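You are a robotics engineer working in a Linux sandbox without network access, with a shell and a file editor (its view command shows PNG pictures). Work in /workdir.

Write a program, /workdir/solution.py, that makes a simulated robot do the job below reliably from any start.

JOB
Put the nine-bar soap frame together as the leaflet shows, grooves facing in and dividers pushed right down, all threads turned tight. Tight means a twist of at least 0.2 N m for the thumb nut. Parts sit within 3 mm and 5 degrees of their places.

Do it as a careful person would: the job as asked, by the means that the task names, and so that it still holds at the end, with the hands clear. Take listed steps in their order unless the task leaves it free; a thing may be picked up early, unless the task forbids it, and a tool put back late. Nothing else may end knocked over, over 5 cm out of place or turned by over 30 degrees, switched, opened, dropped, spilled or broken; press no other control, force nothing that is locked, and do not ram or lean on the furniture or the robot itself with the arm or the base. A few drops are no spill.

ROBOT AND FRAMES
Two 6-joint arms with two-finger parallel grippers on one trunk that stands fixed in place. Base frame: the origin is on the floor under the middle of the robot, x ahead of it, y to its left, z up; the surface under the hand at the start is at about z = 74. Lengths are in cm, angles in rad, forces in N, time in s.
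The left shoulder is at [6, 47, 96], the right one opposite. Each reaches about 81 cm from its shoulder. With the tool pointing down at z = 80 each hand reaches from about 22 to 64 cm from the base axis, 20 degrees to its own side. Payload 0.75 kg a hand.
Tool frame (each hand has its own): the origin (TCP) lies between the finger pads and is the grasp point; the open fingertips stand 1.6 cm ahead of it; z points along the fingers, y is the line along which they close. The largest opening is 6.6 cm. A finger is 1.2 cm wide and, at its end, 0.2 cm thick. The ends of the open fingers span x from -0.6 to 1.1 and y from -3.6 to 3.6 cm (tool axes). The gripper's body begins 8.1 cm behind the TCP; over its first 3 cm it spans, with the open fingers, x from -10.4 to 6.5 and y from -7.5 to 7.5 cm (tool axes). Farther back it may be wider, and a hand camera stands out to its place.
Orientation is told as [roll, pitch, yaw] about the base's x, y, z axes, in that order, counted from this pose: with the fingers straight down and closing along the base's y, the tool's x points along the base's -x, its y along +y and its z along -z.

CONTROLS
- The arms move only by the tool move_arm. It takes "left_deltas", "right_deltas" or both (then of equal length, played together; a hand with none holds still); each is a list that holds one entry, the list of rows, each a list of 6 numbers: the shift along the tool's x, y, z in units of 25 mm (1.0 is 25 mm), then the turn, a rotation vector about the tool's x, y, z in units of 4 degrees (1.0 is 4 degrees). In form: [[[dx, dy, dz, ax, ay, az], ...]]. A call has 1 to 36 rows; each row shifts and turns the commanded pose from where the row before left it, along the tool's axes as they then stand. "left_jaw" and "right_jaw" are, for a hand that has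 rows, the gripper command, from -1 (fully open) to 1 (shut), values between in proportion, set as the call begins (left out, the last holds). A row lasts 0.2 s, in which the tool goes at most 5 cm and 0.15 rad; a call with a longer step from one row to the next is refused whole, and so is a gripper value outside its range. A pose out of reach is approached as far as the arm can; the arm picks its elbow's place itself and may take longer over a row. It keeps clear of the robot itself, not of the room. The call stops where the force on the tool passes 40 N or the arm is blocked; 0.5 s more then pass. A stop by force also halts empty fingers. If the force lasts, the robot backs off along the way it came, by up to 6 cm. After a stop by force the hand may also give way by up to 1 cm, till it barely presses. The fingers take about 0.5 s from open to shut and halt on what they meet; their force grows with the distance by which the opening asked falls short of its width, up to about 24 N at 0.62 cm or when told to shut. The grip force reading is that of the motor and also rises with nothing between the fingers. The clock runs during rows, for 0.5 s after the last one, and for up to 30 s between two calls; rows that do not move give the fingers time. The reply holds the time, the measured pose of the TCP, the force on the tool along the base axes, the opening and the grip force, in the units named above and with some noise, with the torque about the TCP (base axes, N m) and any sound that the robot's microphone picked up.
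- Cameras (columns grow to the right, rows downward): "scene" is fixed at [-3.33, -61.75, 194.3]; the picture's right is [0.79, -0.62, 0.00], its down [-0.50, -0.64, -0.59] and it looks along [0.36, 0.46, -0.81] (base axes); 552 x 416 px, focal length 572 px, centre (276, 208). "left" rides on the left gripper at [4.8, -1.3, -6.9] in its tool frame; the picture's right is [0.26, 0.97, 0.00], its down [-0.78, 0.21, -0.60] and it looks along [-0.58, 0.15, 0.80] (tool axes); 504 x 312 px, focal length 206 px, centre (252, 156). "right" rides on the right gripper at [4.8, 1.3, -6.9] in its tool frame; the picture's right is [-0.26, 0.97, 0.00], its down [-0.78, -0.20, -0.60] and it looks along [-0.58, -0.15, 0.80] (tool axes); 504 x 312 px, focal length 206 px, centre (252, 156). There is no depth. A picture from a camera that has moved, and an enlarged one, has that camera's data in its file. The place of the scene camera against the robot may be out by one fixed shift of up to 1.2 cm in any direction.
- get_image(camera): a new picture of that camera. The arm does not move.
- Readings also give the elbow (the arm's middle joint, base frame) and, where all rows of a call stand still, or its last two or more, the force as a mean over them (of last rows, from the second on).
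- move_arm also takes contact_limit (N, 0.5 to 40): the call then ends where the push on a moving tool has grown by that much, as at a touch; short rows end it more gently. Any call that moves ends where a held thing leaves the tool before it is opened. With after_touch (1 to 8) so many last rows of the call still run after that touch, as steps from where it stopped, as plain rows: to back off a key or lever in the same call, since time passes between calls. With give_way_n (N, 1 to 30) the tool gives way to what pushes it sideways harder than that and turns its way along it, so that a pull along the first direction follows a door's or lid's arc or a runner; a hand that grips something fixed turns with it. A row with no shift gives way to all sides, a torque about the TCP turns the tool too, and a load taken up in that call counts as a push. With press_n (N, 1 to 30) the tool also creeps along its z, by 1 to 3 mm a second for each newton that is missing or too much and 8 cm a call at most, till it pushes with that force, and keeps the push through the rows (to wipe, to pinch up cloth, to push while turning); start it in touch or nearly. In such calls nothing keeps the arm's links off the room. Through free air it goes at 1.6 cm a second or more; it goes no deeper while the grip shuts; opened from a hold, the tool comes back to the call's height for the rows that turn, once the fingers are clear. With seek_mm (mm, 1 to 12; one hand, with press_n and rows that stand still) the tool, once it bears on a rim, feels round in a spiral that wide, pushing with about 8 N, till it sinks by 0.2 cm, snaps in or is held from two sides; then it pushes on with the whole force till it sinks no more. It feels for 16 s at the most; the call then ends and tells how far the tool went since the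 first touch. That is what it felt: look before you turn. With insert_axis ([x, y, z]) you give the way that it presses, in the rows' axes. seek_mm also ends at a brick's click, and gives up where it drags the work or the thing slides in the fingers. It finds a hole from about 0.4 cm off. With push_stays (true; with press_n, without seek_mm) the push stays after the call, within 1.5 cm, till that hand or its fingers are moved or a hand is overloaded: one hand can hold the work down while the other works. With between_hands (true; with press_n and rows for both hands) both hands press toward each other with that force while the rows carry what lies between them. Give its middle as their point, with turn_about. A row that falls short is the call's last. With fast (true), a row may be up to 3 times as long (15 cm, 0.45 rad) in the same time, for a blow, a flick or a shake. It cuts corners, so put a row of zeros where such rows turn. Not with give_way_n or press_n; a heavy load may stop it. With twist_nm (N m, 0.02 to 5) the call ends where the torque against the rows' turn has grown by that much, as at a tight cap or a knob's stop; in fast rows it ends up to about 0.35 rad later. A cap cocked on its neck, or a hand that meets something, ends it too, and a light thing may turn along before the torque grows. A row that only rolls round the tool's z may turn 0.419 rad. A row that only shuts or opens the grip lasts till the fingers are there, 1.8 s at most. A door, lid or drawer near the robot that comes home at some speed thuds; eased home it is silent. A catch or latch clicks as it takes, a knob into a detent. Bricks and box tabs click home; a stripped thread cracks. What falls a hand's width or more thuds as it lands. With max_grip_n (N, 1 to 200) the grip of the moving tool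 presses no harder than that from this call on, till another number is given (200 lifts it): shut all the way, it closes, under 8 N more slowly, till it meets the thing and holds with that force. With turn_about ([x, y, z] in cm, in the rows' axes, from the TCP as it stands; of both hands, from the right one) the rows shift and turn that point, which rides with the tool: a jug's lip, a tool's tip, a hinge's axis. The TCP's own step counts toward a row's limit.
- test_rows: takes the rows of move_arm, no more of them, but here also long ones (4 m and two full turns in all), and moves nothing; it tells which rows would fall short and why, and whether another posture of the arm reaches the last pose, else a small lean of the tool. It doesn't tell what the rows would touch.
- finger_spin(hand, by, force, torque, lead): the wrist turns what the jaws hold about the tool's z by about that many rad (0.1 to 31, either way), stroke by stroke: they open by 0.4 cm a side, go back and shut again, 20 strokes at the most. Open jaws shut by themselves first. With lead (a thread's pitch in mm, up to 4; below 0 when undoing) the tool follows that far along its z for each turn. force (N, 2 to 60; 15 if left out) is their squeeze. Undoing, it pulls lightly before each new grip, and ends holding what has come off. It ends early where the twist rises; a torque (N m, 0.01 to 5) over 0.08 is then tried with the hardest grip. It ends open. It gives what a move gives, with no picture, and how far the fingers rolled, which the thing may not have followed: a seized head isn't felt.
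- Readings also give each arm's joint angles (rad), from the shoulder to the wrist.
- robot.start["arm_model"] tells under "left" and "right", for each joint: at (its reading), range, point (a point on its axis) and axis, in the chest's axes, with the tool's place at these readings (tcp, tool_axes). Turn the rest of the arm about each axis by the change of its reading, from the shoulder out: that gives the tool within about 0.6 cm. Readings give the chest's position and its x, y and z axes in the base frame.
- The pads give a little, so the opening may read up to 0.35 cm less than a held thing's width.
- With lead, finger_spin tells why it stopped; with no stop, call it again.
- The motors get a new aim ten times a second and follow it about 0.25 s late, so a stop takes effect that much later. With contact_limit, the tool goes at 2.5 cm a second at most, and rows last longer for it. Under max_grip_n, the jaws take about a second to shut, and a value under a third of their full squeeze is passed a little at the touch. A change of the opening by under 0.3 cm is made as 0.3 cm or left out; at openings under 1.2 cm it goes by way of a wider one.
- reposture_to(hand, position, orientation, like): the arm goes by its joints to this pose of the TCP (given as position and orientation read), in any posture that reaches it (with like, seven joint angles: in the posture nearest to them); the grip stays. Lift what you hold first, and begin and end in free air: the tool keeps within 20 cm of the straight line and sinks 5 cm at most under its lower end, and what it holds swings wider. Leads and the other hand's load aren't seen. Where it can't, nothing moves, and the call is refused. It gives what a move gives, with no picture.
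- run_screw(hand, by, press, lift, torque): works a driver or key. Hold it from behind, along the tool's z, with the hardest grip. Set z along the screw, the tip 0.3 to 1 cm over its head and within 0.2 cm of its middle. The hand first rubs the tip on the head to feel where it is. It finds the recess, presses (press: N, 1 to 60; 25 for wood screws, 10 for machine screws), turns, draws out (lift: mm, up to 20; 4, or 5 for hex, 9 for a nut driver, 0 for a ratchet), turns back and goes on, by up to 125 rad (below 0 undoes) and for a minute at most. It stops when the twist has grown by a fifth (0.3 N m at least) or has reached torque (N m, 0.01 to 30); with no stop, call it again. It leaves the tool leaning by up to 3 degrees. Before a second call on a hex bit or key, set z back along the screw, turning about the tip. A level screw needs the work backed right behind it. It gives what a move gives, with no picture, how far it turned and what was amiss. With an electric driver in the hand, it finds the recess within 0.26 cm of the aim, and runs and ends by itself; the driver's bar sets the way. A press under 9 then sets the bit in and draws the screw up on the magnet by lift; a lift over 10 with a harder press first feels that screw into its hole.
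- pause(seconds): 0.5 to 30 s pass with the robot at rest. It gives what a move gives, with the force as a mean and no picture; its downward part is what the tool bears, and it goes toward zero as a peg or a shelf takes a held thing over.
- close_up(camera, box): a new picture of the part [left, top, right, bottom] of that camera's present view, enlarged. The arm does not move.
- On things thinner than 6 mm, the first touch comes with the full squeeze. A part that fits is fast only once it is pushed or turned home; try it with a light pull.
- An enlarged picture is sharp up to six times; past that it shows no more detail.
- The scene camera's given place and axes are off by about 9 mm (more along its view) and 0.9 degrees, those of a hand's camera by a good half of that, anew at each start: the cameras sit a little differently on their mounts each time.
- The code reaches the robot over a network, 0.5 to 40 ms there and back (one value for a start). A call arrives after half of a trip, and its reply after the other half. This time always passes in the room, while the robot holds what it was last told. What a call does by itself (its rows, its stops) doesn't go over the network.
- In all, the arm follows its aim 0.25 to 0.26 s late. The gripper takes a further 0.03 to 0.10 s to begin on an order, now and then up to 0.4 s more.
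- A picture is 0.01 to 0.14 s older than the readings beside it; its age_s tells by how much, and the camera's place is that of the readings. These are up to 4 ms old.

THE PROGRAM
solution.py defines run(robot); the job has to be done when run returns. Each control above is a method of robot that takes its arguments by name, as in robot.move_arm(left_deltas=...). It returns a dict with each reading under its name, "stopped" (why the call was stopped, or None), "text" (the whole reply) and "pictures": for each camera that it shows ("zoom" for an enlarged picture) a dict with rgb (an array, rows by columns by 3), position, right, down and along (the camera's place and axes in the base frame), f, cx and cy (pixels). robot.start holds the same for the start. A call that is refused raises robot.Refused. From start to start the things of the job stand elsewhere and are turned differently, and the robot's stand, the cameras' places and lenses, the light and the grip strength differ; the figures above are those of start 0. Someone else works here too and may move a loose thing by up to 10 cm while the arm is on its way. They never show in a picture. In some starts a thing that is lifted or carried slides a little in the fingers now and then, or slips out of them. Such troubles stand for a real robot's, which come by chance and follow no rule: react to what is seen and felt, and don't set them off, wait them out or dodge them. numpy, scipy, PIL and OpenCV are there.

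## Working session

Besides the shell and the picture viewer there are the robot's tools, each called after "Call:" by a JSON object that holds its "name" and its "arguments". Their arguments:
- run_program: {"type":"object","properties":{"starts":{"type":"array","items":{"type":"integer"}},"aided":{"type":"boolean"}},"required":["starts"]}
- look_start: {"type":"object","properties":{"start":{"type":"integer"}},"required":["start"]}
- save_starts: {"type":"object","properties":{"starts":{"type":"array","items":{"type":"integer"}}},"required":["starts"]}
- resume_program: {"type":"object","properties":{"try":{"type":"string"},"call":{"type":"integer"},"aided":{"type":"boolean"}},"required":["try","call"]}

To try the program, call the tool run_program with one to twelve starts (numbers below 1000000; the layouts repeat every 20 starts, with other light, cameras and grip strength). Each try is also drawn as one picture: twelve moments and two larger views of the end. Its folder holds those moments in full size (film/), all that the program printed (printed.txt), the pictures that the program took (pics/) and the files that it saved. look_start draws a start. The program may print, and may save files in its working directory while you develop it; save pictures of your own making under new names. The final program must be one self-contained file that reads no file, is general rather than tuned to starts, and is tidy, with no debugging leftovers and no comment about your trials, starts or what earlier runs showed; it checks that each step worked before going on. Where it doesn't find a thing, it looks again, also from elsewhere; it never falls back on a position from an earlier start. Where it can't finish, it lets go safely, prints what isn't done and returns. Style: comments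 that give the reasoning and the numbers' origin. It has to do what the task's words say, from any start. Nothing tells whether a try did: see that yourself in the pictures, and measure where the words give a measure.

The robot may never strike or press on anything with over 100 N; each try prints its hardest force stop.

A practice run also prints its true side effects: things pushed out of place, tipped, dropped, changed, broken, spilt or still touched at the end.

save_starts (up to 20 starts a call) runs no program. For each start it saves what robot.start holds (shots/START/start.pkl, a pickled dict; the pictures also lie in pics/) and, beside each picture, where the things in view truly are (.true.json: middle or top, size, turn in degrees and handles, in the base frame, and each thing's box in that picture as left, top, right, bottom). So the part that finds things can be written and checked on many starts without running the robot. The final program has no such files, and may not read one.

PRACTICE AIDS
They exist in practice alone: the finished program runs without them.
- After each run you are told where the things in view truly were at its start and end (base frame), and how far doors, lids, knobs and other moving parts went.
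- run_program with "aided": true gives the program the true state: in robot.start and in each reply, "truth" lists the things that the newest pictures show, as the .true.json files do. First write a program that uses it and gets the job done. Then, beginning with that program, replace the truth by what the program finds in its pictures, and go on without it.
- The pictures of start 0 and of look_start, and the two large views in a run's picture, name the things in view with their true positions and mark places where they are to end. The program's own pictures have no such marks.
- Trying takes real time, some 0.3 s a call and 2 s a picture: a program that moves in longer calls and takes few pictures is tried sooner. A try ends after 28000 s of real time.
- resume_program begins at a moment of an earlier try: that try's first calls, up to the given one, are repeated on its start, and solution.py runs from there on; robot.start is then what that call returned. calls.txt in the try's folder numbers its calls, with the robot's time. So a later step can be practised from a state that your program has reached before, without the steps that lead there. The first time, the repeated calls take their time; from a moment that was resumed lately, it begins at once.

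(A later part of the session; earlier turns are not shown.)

```bash
cd /workdir && cat src/a_geom.py src/b_model.py
```

```text
import collections
import contextlib
import copy
import itertools

import cv2
import numpy as np
from scipy.spatial.transform import Rotation

# ---------------------------------------------------------------------------------------------
# Poses: 4 x 4 matrices, lengths in cm, angles in rad
# ---------------------------------------------------------------------------------------------

DEG = np.pi / 180
X, Y, Z = np.eye(3)


def turn(vector):
    return cv2.Rodrigues(np.array(vector, float))[0]


def turn_of(matrix):
    return Rotation.from_matrix(matrix).as_rotvec()


def pose(position=(0, 0, 0), rotation=np.eye(3)):
    T = np.eye(4)
    T[:3, :3], T[:3, 3] = rotation, position
    return T


def flat(x, y, z, yaw=0.0):
    return pose((x, y, z), turn(Z * yaw))


def inverse(T):
    return pose(-T[:3, :3].T @ T[:3, 3], T[:3, :3].T)


def apply(T, points):
    return np.asarray(points, float) @ T[:3, :3].T + T[:3, 3]


def step_pose(step):
    return pose(step[:3], turn(step[3:]))


def step_between(A, B):
    """Shift and turn that lead from pose A to pose B, in A's axes."""
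    T = inverse(A) @ B
    return np.r_[T[:3, 3], turn_of(T[:3, :3])]


def shifted(T, shift):
    return pose(T[:3, 3] + shift, T[:3, :3])


def yaw_of(T):
    return np.arctan2(T[1, 0], T[0, 0])


def wrap(angle, period=2 * np.pi):
    return (angle + period / 2) % period - period / 2


def unit(vector):
    return vector / np.linalg.norm(vector)


norm = np.linalg.norm


# ---------------------------------------------------------------------------------------------
# Models of the things. Each is a few convex solids; its origin is the middle of its foot,
# x runs along it and z up.
# ---------------------------------------------------------------------------------------------

TABLE_Z = 74.0
TABLE, WHITE, BROWN, YELLOW, RACK, BLUE, PINK, GROOVE, BLACK, STEEL, HOLE, FINGER, HIDDEN = range(13)


class Solid:
    """The convex body between two matching rings of corners."""

    def __init__(self, first, second, tint):
        first, second = np.array(first, float), np.array(second, float)
        n = len(first)
        self.tint = tint
        self.corners = np.vstack([first, second])
        ring = [(i, (i + 1) % n) for i in range(n)]
        self.edges = np.array(ring + [(a + n, b + n) for a, b in ring] + [(i, i + n) for i in range(n)])
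        caps = [np.cross(r[1] - r[0], r[2] - r[0]) for r in (first, second)]
        normals = np.vstack([np.cross(np.roll(first, -1, 0) - first, second - first)] + caps)
        points = np.vstack([first, first[0], second[0]])
        outward = np.sign(np.sum(normals * (points - self.corners.mean(0)), axis=1))
        self.normals = normals * (outward / norm(normals, axis=1))[:, None]
        self.offsets = np.sum(self.normals * points, axis=1)


def prism(outline, axis, low, high, tint):
    """A convex outline, given in the two other axes, drawn out along one axis."""
    return Solid(*(np.insert(np.array(outline, float), axis, level, axis=1) for level in (low, high)), tint)


def oblong(xs, ys, z):
    return [(xs[0], ys[0], z), (xs[1], ys[0], z), (xs[1], ys[1], z), (xs[0], ys[1], z)]


def box(xs, ys, zs, tint):
    return Solid(oblong(xs, ys, zs[0]), oblong(xs, ys, zs[1]), tint)


def disc(x, y, radius, zs, tint, sides=20):
    angles = np.arange(sides) * 2 * np.pi / sides
    return prism(np.c_[x + radius * np.cos(angles), y + radius * np.sin(angles)], 2, zs[0], zs[1], tint)


def span(half):
    return -half, half


G = dict(plate=1.6, floor=2.0, floor_x=9.85, floor_y=7.45, plate_x=13.5, plate_y=10.5,
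         post_in=11.09, post_out=12.5, post_y0=6.31, post_y1=9.35, top=6.2, lead=0.15, lead_h=0.4,
         wing_x=8.7, wing_in=8.67, wing_out=9.35, wing_top=6.2, wlead=0.15, wlead_h=0.4,
         stud_x=11.8, stud_y=8.05, stud_r=0.3, stud_top=8.8, stud_c=0.05,
         side_l=11.0, side_g=3.35, end_l=7.45, end_g=2.55, wall_t=0.55, wall_h=4.6, groove=0.21, groove_y=0.15,
         flare=0.16, flare_h=0.3, end_c=0.12, end_ch=0.25, side_c=0.12, side_ch=0.25,
         long_l=10.25, long_g=3.35, cross_l=7.85, cross_g=2.55, div_t=0.15, div_h=4.2, slot=0.21, slot_h=2.05,
         sflare=0.17, sflare_h=0.28, div_c=0.19, div_ch=0.3,
         bar_l=13.0, bar_w=1.0, bar_h=1.2, hole_x=11.8, hole_r=0.4, nut_r=1.35, nut_h=1.6, nut_hole=0.33,
         board=0.8, rail_x=7.0, rail_y0=-3.55, rail_y1=10.5, brail_x=7.0, brail_w=0.58, brail_y0=-11.8, brail_y1=-4.45,
         rail_w=0.58, rail_top=2.2, srail_x=5.2, lrack_x=13.5, srack_x=10, rack_y=12.5,
         f_z=1.52, f_x0=-0.11, f_x1=0.88, f_t=0.158, f_r0=-1.09, f_r1=1.41, f_rt=1.42, f_y=-0.013, f_ry=0.258)


def base_solids():
    g = G
    solids = [box(span(g['plate_x']), span(g['plate_y']), (0, g['plate']), WHITE),
              box(span(g['floor_x']), span(g['floor_y']), (g['plate'], g['floor']), WHITE)]
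    for sx, sy in itertools.product((1, -1), repeat=2):
        post = [(g['post_in'], g['plate']), (g['post_out'], g['plate']), (g['post_out'], g['top']),
                (g['post_in'] + g['lead'], g['top']), (g['post_in'], g['top'] - g['lead_h'])]
        wing = [(g['wing_in'], g['plate']), (g['wing_out'], g['plate']), (g['wing_out'], g['wing_top']),
                (g['wing_in'] + g['wlead'], g['wing_top']), (g['wing_in'], g['wing_top'] - g['wlead_h'])]
        solids += [prism(np.array(post) * (sx, 1), 1, sy * g['post_y0'], sy * g['post_y1'], BROWN),
                   prism(np.array(wing) * (sy, 1), 0, sx * g['wing_x'], sx * g['post_in'], BROWN),
                   disc(sx * g['stud_x'], sy * g['stud_y'], g['stud_r'], (g['top'], g['stud_top'] - g['stud_c']), STEEL)]
    return solids


def wall_solids(half, groove_at, c, ch):
    """A side or an end: a back plate and three panels with the grooves between them, facing +y."""
    g = G
    h, w, f, fh = g['wall_h'], g['groove'], g['flare'], g['flare_h']
    back = [(-half + c, 0), (half - c, 0), (half, ch), (half, h), (-half, h), (-half, ch)]
    a, b = groove_at - w, groove_at + w
    middle = [(-a, 0), (a, 0), (a, h - fh), (a - f, h), (-a + f, h), (-a, h - fh)]
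    outer = np.array([(b, 0), (half - c, 0), (half, ch), (half, h), (b + f, h), (b, h - fh)])
    return [prism(back, 1, -g['wall_t'], g['groove_y'], YELLOW)] + [
        prism(panel, 1, g['groove_y'], g['wall_t'], YELLOW) for panel in (middle, outer, outer * (-1, 1))] + [
        box((k * a, k * b), (g['groove_y'], g['wall_t'] - 0.002), (0.002, h - fh), GROOVE) for k in (1, -1)]


def divider_solids(half, slot_at, slots_up, tint):
    g = G
    h, m, f, fh, c, ch = g['div_h'], g['slot_h'], g['sflare'], g['sflare_h'], g['div_c'], g['div_ch']
    a, b = slot_at - g['slot'], slot_at + g['slot']
    if slots_up:
        strip = [(-half + c, 0), (half - c, 0), (half, ch), (half, m), (-half, m), (-half, ch)]
        middle = [(-a, m), (a, m), (a, h - fh), (a - f, h), (-a + f, h), (-a, h - fh)]
        outer = np.array([(b, m), (half, m), (half, h), (b + f, h), (b, h - fh)])
    else:
        strip = [(-half, m), (half, m), (half, h), (-half, h)]
        middle = [(-a, m), (a, m), (a, fh), (a - f, 0), (-a + f, 0), (-a, fh)]
        outer = np.array([(b, m), (half, m), (half, ch), (half - c, 0), (b + f, 0), (b, fh)])
    return [prism(part, 1, -g['div_t'], g['div_t'], tint) for part in (strip, middle, outer, outer * (-1, 1))]


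def bar_solids():
    g = G
    return [box(span(g['bar_l']), span(g['bar_w']), (0, g['bar_h']), BROWN)] + [
        disc(x, 0, g['hole_r'], (-0.002, g['bar_h'] + 0.002), HOLE, 12) for x in span(g['hole_x'])]


def nut_solids():
    g = G
    return [disc(0, 0, g['nut_r'], (0.57, g['nut_h']), BLACK, 12), disc(0, 0, 0.6, (0, 0.57), YELLOW, 12),
            disc(0, 0, g['nut_hole'], (-0.002, g['nut_h'] + 0.002), HOLE, 12)]


def rack_solids(half, rail_at, for_bars):
    g = G
    solids = [box(span(half), span(g['rack_y']), (0, g['board']), RACK)]
    for x in span(rail_at):
        solids.append(box((x - g['rail_w'], x + g['rail_w']), (g['rail_y0'], g['rail_y1']), (g['board'], g['rail_top']), HIDDEN))
    for x in span(g['brail_x']) if for_bars else ():
        solids.append(box((x - g['brail_w'], x + g['brail_w']), (g['brail_y0'], g['brail_y1']), (g['board'], 1.6), HIDDEN))
    return solids


def finger_solids(side):
    g = G
    def level(z):
        k = (g['f_z'] - z) / 2.75
        mix = lambda a, b: g[a] + k * (g[b] - g[a])
        return oblong((mix('f_x0', 'f_r0'), mix('f_x1', 'f_r1')), (side * mix('f_y', 'f_ry'), side * mix('f_t', 'f_rt')), z)
    rings = [level(-1.23)] + [oblong(xs, side * np.array(ys), z) for xs, ys, z in (
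        ((-2.05, 2.0), (0.45, 2.25), -3.45), ((-2.65, 2.85), (0.55, 2.45), -4.75), ((-2.65, 3.05), (0.55, 2.45), -7.7))]
    return [Solid(level(g['f_z']), level(-1.23), FINGER)] + [Solid(a, b, HIDDEN) for a, b in zip(rings, rings[1:])]


def gripper_solids():
    """The gripper's body as the task gives it, and the wrist behind it."""
    return [box((-10.4, 6.5), span(7.5), (-11.1, -8.1), HIDDEN), box((-10.4, 6.5), span(4.5), (-15.0, -11.1), HIDDEN),
            box(span(3.5), span(4.0), (-23.0, -15.0), HIDDEN)]


def make_solids():
    g = G
    return {'base': base_solids(),
            'side': wall_solids(g['side_l'], g['side_g'], g['side_c'], g['side_ch']),
            'end': wall_solids(g['end_l'], g['end_g'], g['end_c'], g['end_ch']),
            'long divider': divider_solids(g['long_l'], g['long_g'], True, BLUE),
            'cross divider': divider_solids(g['cross_l'], g['cross_g'], False, PINK),
            'bar': bar_solids(), 'nut': nut_solids(),
            'long rack': rack_solids(g['lrack_x'], g['rail_x'], True),
            'short rack': rack_solids(g['srack_x'], g['srail_x'], False),
            'finger+': finger_solids(1), 'finger-': finger_solids(-1), 'hand': gripper_solids(),
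            'leaflet': [box((0, 30), span(25), (0, 30), HIDDEN)],
            'link': [box(span(4.0), span(5.0), (-4.0, 34.0), HIDDEN)]}


class Shape:
    """A model's solids, with their planes and points along their edges gathered for distance tests."""

    def __init__(self, solids):
        self.solids = solids
        self.normals = np.vstack([solid.normals for solid in solids])
        self.offsets = np.concatenate([solid.offsets for solid in solids])
        self.firsts = np.cumsum([0] + [len(solid.offsets) for solid in solids[:-1]])
        points = np.vstack([np.linspace(a, b, int(norm(b - a) / 0.7) + 2)
                            for solid in solids for a, b in solid.corners[solid.edges]])
        self.points = points[np.unique(np.round(points / 0.2), axis=0, return_index=True)[1]]
        self.low, self.high = points.min(0), points.max(0)
        self.middle, self.size = (self.low + self.high) / 2, self.high - self.low
        self.corners = np.array(list(itertools.product(*zip(self.low, self.high))))

    def distance(self, points, enough):
        near = points[np.all((points > self.low - enough) & (points < self.high + enough), axis=1)]
        if not len(near):
            return enough
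        return min(np.maximum.reduceat(near @ self.normals.T - self.offsets, self.firsts, axis=1).min(), enough)


SHAPES = {kind: Shape(solids) for kind, solids in make_solids().items()}


class Body:
    """A thing, a hand or a camera, with its pose in the frame of whatever carries it."""

    def __init__(self, kind, local=np.eye(4), parent=None):
        self.kind, self.local, self.parent = kind, local, parent
        self.shape = SHAPES.get(kind)

    @property
    def T(self):
        return self.local if self.parent is None else self.parent.T @ self.local

    @property
    def at(self):
        return self.T[:3, 3]

    @property
    def middle(self):
        return apply(self.T, self.shape.middle)

    @property
    def corners(self):
        return apply(self.T, self.shape.corners)

    def put(self, T):
        self.local = T if self.parent is None else inverse(self.parent.T) @ T

    def hand_to(self, parent):
        T = self.T
        self.parent = parent
        self.put(T)

    def chain(self):
        return [self] + (self.parent.chain() if self.parent else [])

    def state(self):
        return self.local

    def restate(self, state, step):
        self.local = state @ step_pose(step)

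    def twists(self):
        """Shift and turn, in its own axes, for a unit of each of the six numbers that place it."""
        return np.eye(6)


def gap(movers, obstacles, table=False, enough=5.0):
    """The least distance between two sets of bodies, below 0 where they overlap, and enough at the most."""
    least = enough
    placed = [(body.shape, body.T, body.middle) for body in obstacles]
    for mover in movers:
        own, T, middle = mover.shape, mover.T, mover.middle
        if table:
            least = min(least, apply(T, own.points)[:, 2].min() - TABLE_Z)
        for shape, U, other_middle in placed:
            if norm(middle - other_middle) < (norm(own.size) + norm(shape.size)) / 2 + least:
                between = inverse(U) @ T
                least = min(least, shape.distance(apply(between, own.points), max(least, 0)),
                            own.distance(apply(inverse(between), shape.points), max(least, 0)))
    return least
```

```bash
cd /workdir && cat src/d_arm.py src/e_cell.py
```

```text
# ---------------------------------------------------------------------------------------------
# The arms: where a hand truly is, and how to bring it to a pose against the joints' friction
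# ---------------------------------------------------------------------------------------------

JOINTS = [0, 1, 3, 4, 5, 6]                 # the third reading is a dummy
JOINT_AXES = np.array([Z, Y, Y, Z, Y, Z])   # with the arm stretched straight up
WIDEST = 6.6
DOWN = np.diag([-1.0, 1.0, -1.0])           # the tool's axes where the orientation reads zero
# How far each joint trails its aim while it moves, as read against commanded poses.
SLACK = np.array([2.5, 19.0, 6.0, 2.5, 3.5, 3.5]) * 1e-3
STILL = 0.25 * SLACK      # a joint that is to move less than this gets only a part of its lead
# With the elbow straighter than this, the friction holds the hand a centimetre off in height.
LEAST_ELBOW = 0.62
# The readings are off by degrees, mostly in the wrist; beyond fixed offsets little is left.
JOINT_DOUBT = np.array([1.2, 1.2, 1.5, 2.5, 2.5, 2.5]) * DEG
HAND_DOUBT = doubt(0.05, 0.15)


def camera_pose(picture):
    axes = np.array([picture['right'], picture['down'], picture['along']]).T
    return pose(picture['position'], Rotation.from_matrix(axes).as_matrix())


class Linkage(Body):
    """The six joints from shoulder to TCP. What is unknown about them is an offset of each reading."""

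    def __init__(self, model, parent):
        super().__init__('linkage', parent=parent)
        shoulder, elbow, wrist = (np.array(model['point'][k]) for k in (1, 3, 5))
        self.upper, self.fore, self.tip = norm(elbow - shoulder), norm(wrist - elbow), norm(model['tcp'] - wrist)
        self.bend = model['at'][3] - np.arccos((elbow - shoulder) @ (wrist - elbow) / self.upper / self.fore)
        elbow = self.upper * np.array([np.sin(self.bend), 0, np.cos(self.bend)])
        self.links = np.array([0 * Z, 0 * Z, elbow, self.fore * Z, 0 * Z, 0 * Z])
        # One arm is the other's mirror image: its rolling joints count the other way.
        self.signs = np.where(JOINT_AXES[:, 2] > 0, np.sign(model['axis'][0][2]), 1.0)
        self.limits = np.sort(np.array(model['range'])[JOINTS] * self.signs[:, None], axis=1)
        self.read, self.offsets = np.zeros(6), np.zeros(6)

    def frames(self, q):
        frames = [np.eye(4)]
        for link, axis, angle in zip(self.links, JOINT_AXES, q):
            frames.append(frames[-1] @ pose(link, turn(axis * angle)))
        return frames[1:] + [frames[-1] @ pose(self.tip * Z)]

    def forward(self, q):
        return self.frames(q)[-1]

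    def backward(self, T):
        """Joint angles for a pose, elbow up and wrist bent down; beyond reach, the elbow comes out straight."""
        wrist = T[:3, 3] - self.tip * T[:3, 2]
        elbow = np.arccos(np.clip((wrist @ wrist - self.upper ** 2 - self.fore ** 2) / (2 * self.upper * self.fore), -1, 1))
        swing = np.arctan2(wrist[1], wrist[0])
        lean = (np.arctan2(norm(wrist[:2]), wrist[2])
                - np.arctan2(self.fore * np.sin(elbow), self.upper + self.fore * np.cos(elbow)))
        R = turn(-Y * (lean + elbow)) @ turn(-Z * swing) @ T[:3, :3]
        return np.array([swing, lean - self.bend, elbow + self.bend, np.arctan2(R[1, 2], R[0, 2]),
                         np.arccos(np.clip(R[2, 2], -1, 1)), np.arctan2(R[2, 1], -R[2, 0])])

    def state(self):
        return self.offsets

    def restate(self, state, step):
        self.offsets = state + step
        self.local = self.forward(self.read + self.offsets)

    def twists(self):
        *frames, T = self.frames(self.read + self.offsets)
        axes = np.array([F[:3, :3] @ axis for F, axis in zip(frames, JOINT_AXES)])
        shifts = np.cross(axes, T[:3, 3] - np.array([F[:3, 3] for F in frames]))
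        return np.c_[shifts @ T[:3, :3], axes @ T[:3, :3]].T


class Arm:
    def __init__(self, name, start, belief):
        self.name, self.belief = name, belief
        model = start['arm_model'][name]
        chest = pose(start['chest position'], np.array(start['chest axes']).T)
        self.shoulder = chest @ pose(model['point'][1])
        self.mount = Body('mount', self.shoulder)
        self.side = np.sign(self.mount.at[1])
        self.linkage = Linkage(model, self.mount)
        self.tool = Body('tool', parent=self.linkage)
        self.hand = Body('hand', parent=self.tool)
        self.fingers = [Body(kind, parent=self.hand) for kind in ('finger+', 'finger-')]
        self.links = [Body('link', parent=self.mount) for _ in range(2)]
        self.bodies = [self.hand] + self.fingers + self.links
        for body, doubts in ((self.mount, doubt(0.2, 0.2)), (self.linkage, JOINT_DOUBT),
                             (self.tool, doubt(0.15, 0.6)), (self.hand, HAND_DOUBT)):
            belief.reset(body, doubts)
        self.take(start)
        self.aim = self.q
        self.camera_as_read = inverse(self.hand.T) @ camera_pose(start['pictures'][name])
        self.camera = Body('camera', self.camera_as_read, self.hand)
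        belief.reset(self.camera, doubt(0.35, 0.5))
        self.held, self.grip, self.hold = None, None, 0.0     # what it holds, how, and at what opening

    @property
    def q(self):
        return self.linkage.read

    def read_pose(self, reply):
        """The TCP as read, from the shoulder. Orientation and joint angles are each noisy, so both are used."""
        axes = Rotation.from_euler('xyz', reply[self.name + '_orientation']).as_matrix() @ DOWN
        T = inverse(self.shoulder) @ pose(reply[self.name + '_position'], axes)
        by_joints = self.linkage.forward(np.array(reply[self.name + '_joint angles'])[JOINTS] * self.linkage.signs)
        return T @ pose(rotation=turn(0.4 * step_between(T, by_joints)[3:]))

    def take(self, reply):
        self.width, self.torque = reply[self.name + '_grip_width'], np.array(reply[self.name + '_ft_torque'])
        self.move_to(self.read_pose(reply))

    def take_picture(self, picture):
        """A picture's camera pose is free of noise, which makes it the better reading."""
        self.move_to(inverse(self.shoulder) @ camera_pose(picture) @ inverse(self.camera_as_read))

    def move_to(self, T):
        """The part of the hand's error that no offset explains fades as the arm travels."""
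        q = self.linkage.backward(T)
        kept = np.exp(-norm(q - self.q) / 0.8)
        self.belief.loosen(self.hand, HAND_DOUBT * np.sqrt(1 - kept ** 2), kept)
        self.hand.local = step_pose(kept * step_between(np.eye(4), self.hand.local))
        self.stand(q, self.width)

    def stand(self, q, width):
        """Sets the models of hand, links and fingers to these readings."""
        self.linkage.read, self.width = q, width
        self.linkage.restate(self.linkage.offsets, 0.0)
        frames = self.linkage.frames(q + self.linkage.offsets)
        self.links[0].local, self.links[1].local = frames[1] @ pose(rotation=turn(Y * self.linkage.bend)), frames[2]
        for finger, side in zip(self.fingers, (1, -1)):
            finger.local = pose(side * width / 2 * Y)

    def pose_at(self, q):
        return self.mount.T @ self.linkage.forward(q + self.linkage.offsets) @ self.tool.local @ self.hand.local

    def joints_for(self, T):
        """The readings at which the hand truly has this pose."""
        flange = inverse(self.mount.T) @ T @ inverse(self.tool.local @ self.hand.local)
        return self.linkage.backward(flange) - self.linkage.offsets

    def margin(self, q):
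        """How far (rad) the nearest limit is; the wrist has to stay bent so that it doesn't flip."""
        low, high = self.linkage.limits.T
        return min(np.min(q - low) - 0.05, np.min(high - q) - 0.05, q[2] - LEAST_ELBOW, q[4] - 0.2, 2.0 - abs(q[3]))

    def within_reach(self, T):
        """The pose, drawn level toward the shoulder if the arm would be too straight there."""
        links = self.linkage
        longest = abs(links.upper + links.fore * np.exp(1j * (LEAST_ELBOW + 0.03 + links.offsets[2] - links.bend)))
        wrist = T[:3, 3] - links.tip * T[:3, 2] - self.mount.at
        beyond = norm(wrist[:2]) - np.sqrt(max(longest ** 2 - wrist[2] ** 2, 1.0))
        return shifted(T, -max(beyond, 0) * unit(wrist * (1, 1, 0)))

    def gap_at(self, q, obstacles, width=None, table=True, loaded=True):
        """The least distance from the arm, and from what it holds, to obstacles if it stood at q."""
        here = self.q, self.width
        self.stand(q, self.width if width is None else width)
        movers = self.bodies + ([self.held] if self.held and loaded else [])
        least = gap(movers, [body for body in obstacles if body not in movers], table)
        self.stand(*here)
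        return least

    def path_to(self, T, pace):
        start = self.hand.T
        shift, turning = T[:3, 3] - start[:3, 3], step_between(start, T)[3:]
        count = int(max(norm(shift) / pace, norm(turning) / 0.07)) + 1
        return [self.joints_for(pose(start[:3, 3] + share * shift, start[:3, :3] @ turn(share * turning)))
                for share in eased(count)]

    def aims_along(self, path):
        """Aims that lead each moving joint by its slack.

        The first only takes the slack up. The last gives it back, as a joint left under tension creeps on.
        """
        aims, at = [], self.q
        lead = np.zeros(6)
        for q in path:
            way = np.clip((q - at) / STILL, -1, 1)
            lead = lead + way * SLACK - np.abs(way) * lead
            aims += [q + lead] if aims else [at + lead, q + lead]
            at = q
        return aims + [aims[-1], at]

    def rows_to(self, aims, fast):
        """The rows of move_arm, each with the aim that it ends at; steps over a row's limits are split."""
        rows, last = [], self.aim
        for aim in aims:
            step = step_between(self.linkage.forward(last), self.linkage.forward(aim))
            n = int(max(norm(step[:3]) / 4.5, norm(step[3:]) / (0.4 if fast else 0.135))) + 1
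            between = np.linspace(last, aim, n + 1)
            for a, b in zip(between, between[1:]):
                step = step_between(self.linkage.forward(a), self.linkage.forward(b))
                rows.append(((step / np.repeat((2.5, 4 * DEG), 3)).tolist(), b))
            last = aim
        return rows


# ---------------------------------------------------------------------------------------------
# The robot at its table: moving and looking
# ---------------------------------------------------------------------------------------------

PARKED = np.array([-0.25, -0.25, 1.85, 0.0, 1.54, 0.0])    # hand down, 30 cm out and 25 cm over the table
CLEARANCES = (2.2, 1.2)     # wanted and least: on its way the hand strays from its path by up to a centimetre
FITTING = 0.55      # of the marks of a thing that is there, 0.75 to 0.95 lie on an edge; by chance, under 0.4


class Trouble(Exception):
    """A step didn't work out; the text says what was seen or felt."""


class Lost(Trouble):
    def __init__(self, part):
        super().__init__(f'a {part.kind} is not where it was')
        self.part = part


def sight(azimuth, dip):
    return np.array([np.cos(azimuth) * np.cos(dip), np.sin(azimuth) * np.cos(dip), -np.sin(dip)])


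def eased(count):
    """Shares of a way that start and end slowly, so that nothing swings."""
    return (1 - np.cos(np.linspace(0, np.pi, count + 1)[1:])) / 2


class Cell:
    def __init__(self, robot):
        self.robot, self.belief = robot, Belief()
        self.arms = [Arm(name, robot.start, self.belief) for name in ('left', 'right')]
        self.scene_camera = Body('camera', camera_pose(robot.start['pictures']['scene']))
        self.belief.reset(self.scene_camera, doubt((0.8, 0.8, 1.2), 0.8))
        self.cameras = {arm.camera: arm.name for arm in self.arms} | {self.scene_camera: 'scene'}
        self.lenses = {camera: View(robot.start['pictures'][name], camera) for camera, name in self.cameras.items()}
        self.things, self.keep_off = [], []

    def other(self, arm):
        return self.arms[arm is self.arms[0]]

    @property
    def scene(self):
        return self.things + self.arms[0].bodies + self.arms[1].bodies

    @property
    def obstacles(self):
        return self.scene + self.keep_off

    def call(self, control, **arguments):
        reply = getattr(self.robot, control)(**arguments)
        if 'left_joint angles' in reply:
            for arm in self.arms:
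                arm.take(reply)
        return reply

    def play(self, aims, widths=(), rest=1, fast=False):
        """Runs one or both arms through their aims. Gives the reason if the robot stopped on the way."""
        rows = {arm: arm.rows_to(own, fast) for arm, own in aims.items()}
        count = max(map(len, rows.values())) + rest
        for arm, own in rows.items():
            own += [([0.0] * 6, own[-1][1] if own else arm.aim)] * (count - len(own))
        for first in range(0, count, 36):
            arguments = {arm.name + '_deltas': [[row for row, _ in own[first:first + 36]]] for arm, own in rows.items()}
            for arm, width in dict(widths).items():
                arguments[arm.name + '_jaw'] = float(np.clip(1 - 2 * width / WIDEST, -1, 1))
            stopped = self.call('move_arm', **arguments, fast=fast)['stopped']
            for arm, own in rows.items():
                arm.aim = arm.q if stopped else own[first:first + 36][-1][1]
            if stopped:
                return stopped
        return None

    def follow(self, paths, widths=(), fast=False):
        """Leads arms along paths of joint angles through free air."""
        stopped = self.play({arm: arm.aims_along(path) for arm, path in paths.items()}, widths, 0, fast)
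        if stopped:
            raise Trouble(f'the arm was stopped: {stopped}')
        for arm in paths:
            # The robot's own aim can't be read. Where the arm comes to rest tells what it must be.
            arm.aim = arm.aim + 0.6 * (arm.q - arm.aim)

    def line(self, arm, T, pace=1.5, widths=()):
        """Moves the hand straight to a pose, by pace cm a row."""
        self.follow({arm: arm.path_to(T, pace)}, widths)

    def settle(self, arm, T, within=0.1):
        """Corrects till the hand is at a pose, to so many cm sideways; height and turn matter less."""
        for _ in range(6):
            miss = step_between(shifted(np.eye(4), arm.hand.at), pose(T[:3, 3], T[:3, :3] @ arm.hand.T[:3, :3].T))
            if norm(miss[:2]) < within and abs(miss[2]) < 2.2 * within and norm(miss[3:]) < 0.1 * within:
                break
            self.follow({arm: [arm.joints_for(T)]})

    def jaws(self, arm, width):
        self.play({arm: []}, {arm: width}, rest=4)

    def route(self, arm, T, height):
        """Joint angles along a way up to a height, across and down to a pose; None if the arm can't follow it.

        The hand turns about the vertical, so that a held thing stays level, the way round that its wrist allows.
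        """
        start = arm.hand.T
        change = Rotation.from_matrix(T[:3, :3] @ start[:3, :3].T).as_quat()
        short = wrap(2 * np.arctan2(change[2], change[3]))
        tilt = turn_of(turn(-Z * short) @ T[:3, :3] @ start[:3, :3].T)
        a, d = start[:3, 3], T[:3, 3]
        b, c = (np.r_[p[:2], max(p[2], height)] for p in (a, d))
        for yaw in (short, short - np.copysign(2 * np.pi, short)):
            legs = np.array([norm(b - a) / 2.0, max(norm(c - b) / 3.0, np.hypot(yaw, norm(tilt)) / 0.09), norm(d - c) / 2.0])
            knots = np.r_[0, np.cumsum(legs + 1e-6)]
            path = []
            for along in eased(int(knots[-1]) + 2) * knots[-1]:
                share = np.interp(along, knots, (0, 0, 1, 1))
                place = [np.interp(along, knots, column) for column in np.array([a, b, c, d]).T]
                axes = turn(Z * yaw * share) @ turn(tilt * share) @ start[:3, :3]
                path.append(arm.joints_for(arm.within_reach(pose(place, axes))))
            smooth = np.abs(np.diff([arm.q] + path, axis=0)).max() < 0.6
            if smooth and min(map(arm.margin, path)) > min(arm.margin(arm.q), 0) - 0.03:
                return path
        return None

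    def is_clear(self, arm, path, ends, clearance):
        """Whether the arm and its load keep a clearance all along a path, or less only above its tight ends.

        Each test tells how far nothing can be hit, and the next one is made there.
        """
        path = np.array([arm.q] + path)
        poses = [arm.pose_at(q) for q in path]
        shifts = np.diff([T[:3, 3] for T in poses], axis=0)
        # Nothing that the hand carries lies more than 15 cm from the TCP.
        swings = 15.0 * np.array([norm(step_between(A, B)[3:]) for A, B in zip(poses, poses[1:])])
        way, across = (np.r_[0, np.cumsum(norm(shifts * axes, axis=1) + swings + 1e-6)] for axes in (1, (1, 1, 0)))
        along = 0.5
        while along < way[-1]:
            done = np.interp(along, way, across)
            needed = min(clearance, *(np.minimum(ends, 0.8) - 0.25 + 0.4 * np.array([done, across[-1] - done])))
            spare = arm.gap_at(np.array([np.interp(along, way, joint) for joint in path.T]), self.obstacles) - needed
            if spare < 0:
                return False
            along += spare + 0.6
        return True

    def clear_way(self, arm, T, clearances=CLEARANCES):
        """The lowest way to a pose that keeps the arm and its load clear; None if there is none."""
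        ends = arm.gap_at(arm.q, self.obstacles), arm.gap_at(arm.joints_for(T), self.obstacles)
        lowest = min(arm.hand.at[2], T[2, 3])
        heights = [lowest] + [h for h in TABLE_Z + np.array([12, 15, 18, 21, 25, 31]) if h > lowest]
        for clearance, height in itertools.product(clearances, heights) if ends[1] > 0 else ():
            path = self.route(arm, T, height)
            if path and self.is_clear(arm, path, ends, clearance):
                return path
        return None

    def travel(self, arm, T, widths=()):
        """Takes the hand to a pose. The other arm makes room if it has to; failing that, both draw back first."""
        other = self.other(arm)
        path = self.clear_way(arm, T, CLEARANCES[:1])
        if not path or not other.held and min(arm.gap_at(q, other.bodies, table=False) for q in path[::-3]) < 3.0:
            if not other.held:
                self.park(other)
            path = self.clear_way(arm, T)
        for parked in (arm, other):
            if not path and self.park(parked):
                path = self.clear_way(arm, T)
        if not path:
            raise Trouble(f'the {arm.name} arm has no clear way to {np.round(T[:3, 3])}')
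        self.follow({arm: path}, widths)

    def park(self, arm):
        """Draws an arm back and up on its own side, with the wrist in the middle of its range. Gives whether it moved."""
        q = PARKED * (arm.side, 1, 1, 1, 1, 1)
        T = shifted(arm.hand.T, arm.pose_at(q)[:3, 3] - arm.hand.at) if arm.held else arm.pose_at(q)
        if norm(step_between(arm.hand.T, T) * (1, 1, 1, 10, 10, 10)) < 3.0:
            return False
        path = self.clear_way(arm, T)
        # Where the wrist can't follow a straight way, the hand backs out a little and goes on by the joints.
        for out in () if path else (12.0 * Z, -8.0 * arm.hand.T[:3, 2], 8.0 * arm.side * Y, 0 * Z):
            way = arm.path_to(arm.within_reach(shifted(arm.hand.T, out)), 2.0)
            way += list(way[-1] + np.outer(eased(int(np.abs(q - way[-1]).max() / 0.07) + 2), q - way[-1]))
            if not path and self.is_clear(arm, way, (arm.gap_at(arm.q, self.obstacles), 5.0), CLEARANCES[1]):
                path = way
        if path:
            self.follow({arm: path})
        return bool(path)

    def picture(self, camera, points=None):
        """A picture, enlarged to the points if any are given; None where they are out of view."""
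        name = self.cameras[camera]
        if points is None:
            picture = self.call('get_image', camera=name)['pictures'][name]
        else:
            lens = self.lenses[camera]
            in_camera = apply(inverse(camera.T), points)
            pixels = lens.pixels(in_camera[in_camera[:, 2] > 2.0])
            if not lens.inside(pixels).any():
                return None
            pixels = pixels[lens.inside(pixels, -20)]
            low, high = np.maximum(pixels.min(0) - 5, 0), np.minimum(pixels.max(0) + 5, lens.size)
            half = lens.size * np.clip(np.max((high - low) / lens.size), 1 / 6, 1) / 2
            middle = np.clip((low + high) / 2, half, lens.size - half)
            picture = self.call('close_up', camera=name, box=np.r_[middle - half, middle + half].tolist())['pictures']['zoom']
        for arm in self.arms:
            if arm.camera is camera:
                arm.take_picture(picture)
        view = View(picture, camera)
        view.stance = self.stance()
        return view

    def stance(self):
        return [(arm, arm.q, arm.width) for arm in self.arms]

    @contextlib.contextmanager
    def posed(self, stance):
        """For a while, the arms' models stand as they did for an earlier picture, or as they are planned to."""
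        now = self.stance()
        for arm, q, width in stance:
            arm.stand(q, width)
        try:
            yield
        finally:
            for arm, q, width in now:
                arm.stand(q, width)

    def with_load(self, body, but=()):
        """A body and the things that sit in it."""
        return [body] + [thing for thing in self.things if thing.parent is body and thing not in but]

    def fit(self, view, subjects=()):
        """Fits everything to a picture. Gives the support of each subject that is in view.

        What doesn't fit is left out of the update, so that it can't drag the rest along.
        """
        bodies = self.things + [finger for arm in self.arms if arm.camera is view.camera and arm.width > 6.4
                                for finger in arm.fingers]
        before = self.belief.saved()
        marks = self.belief.update(view, bodies, self.scene)
        if not marks:
            return {}
        groups = {body: self.with_load(body, subjects) for body in bodies}
        supports = {body: marks.support(group) for body, group in groups.items()}
        misfits = [body for body, support in supports.items() if support.count and support.share < FITTING]
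        if any(body in subjects or supports[body].count > 30 for body in misfits):
            self.belief.restore(before)
            strays = [thing for body in misfits for thing in groups[body]]
            self.belief.update(view, [body for body in bodies if body not in strays], self.scene)
        return {body: supports[body] for body in subjects if supports[body].count >= 12}

    def look(self, camera, subjects=(), points=None):
        view = self.picture(camera, points)
        return self.fit(view, subjects) if view else {}

    def vantage(self, arm, target, distance, sights, keep_off=()):
        """The handiest pose that has the target between the open fingertips, seen along one of the sights."""
        eye = arm.camera.local[:3, 3]
        line = unit(np.array([0.6, 0, 1.6]) - eye)
        poses = []
        for rank, sight in enumerate(sights):
            nearest = Rotation.align_vectors([sight], [line])[0].as_matrix()
            for roll in np.arange(0, 360, 20) * DEG:
                axes = turn(sight * roll) @ nearest
                T = pose(target - distance * sight - axes @ eye, axes)
                q = arm.joints_for(T)
                if arm.margin(q) > 0.05:
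                    poses.append((0.15 * rank + 2 * (1 + axes[2, 2]) + 0.1 * np.abs(q - arm.q).max(), q, T))
        for _, q, T in sorted(poses, key=lambda entry: entry[0])[:40]:
            if arm.gap_at(q, self.obstacles + list(keep_off), WIDEST) > 2.5:
                return T
        return None
```

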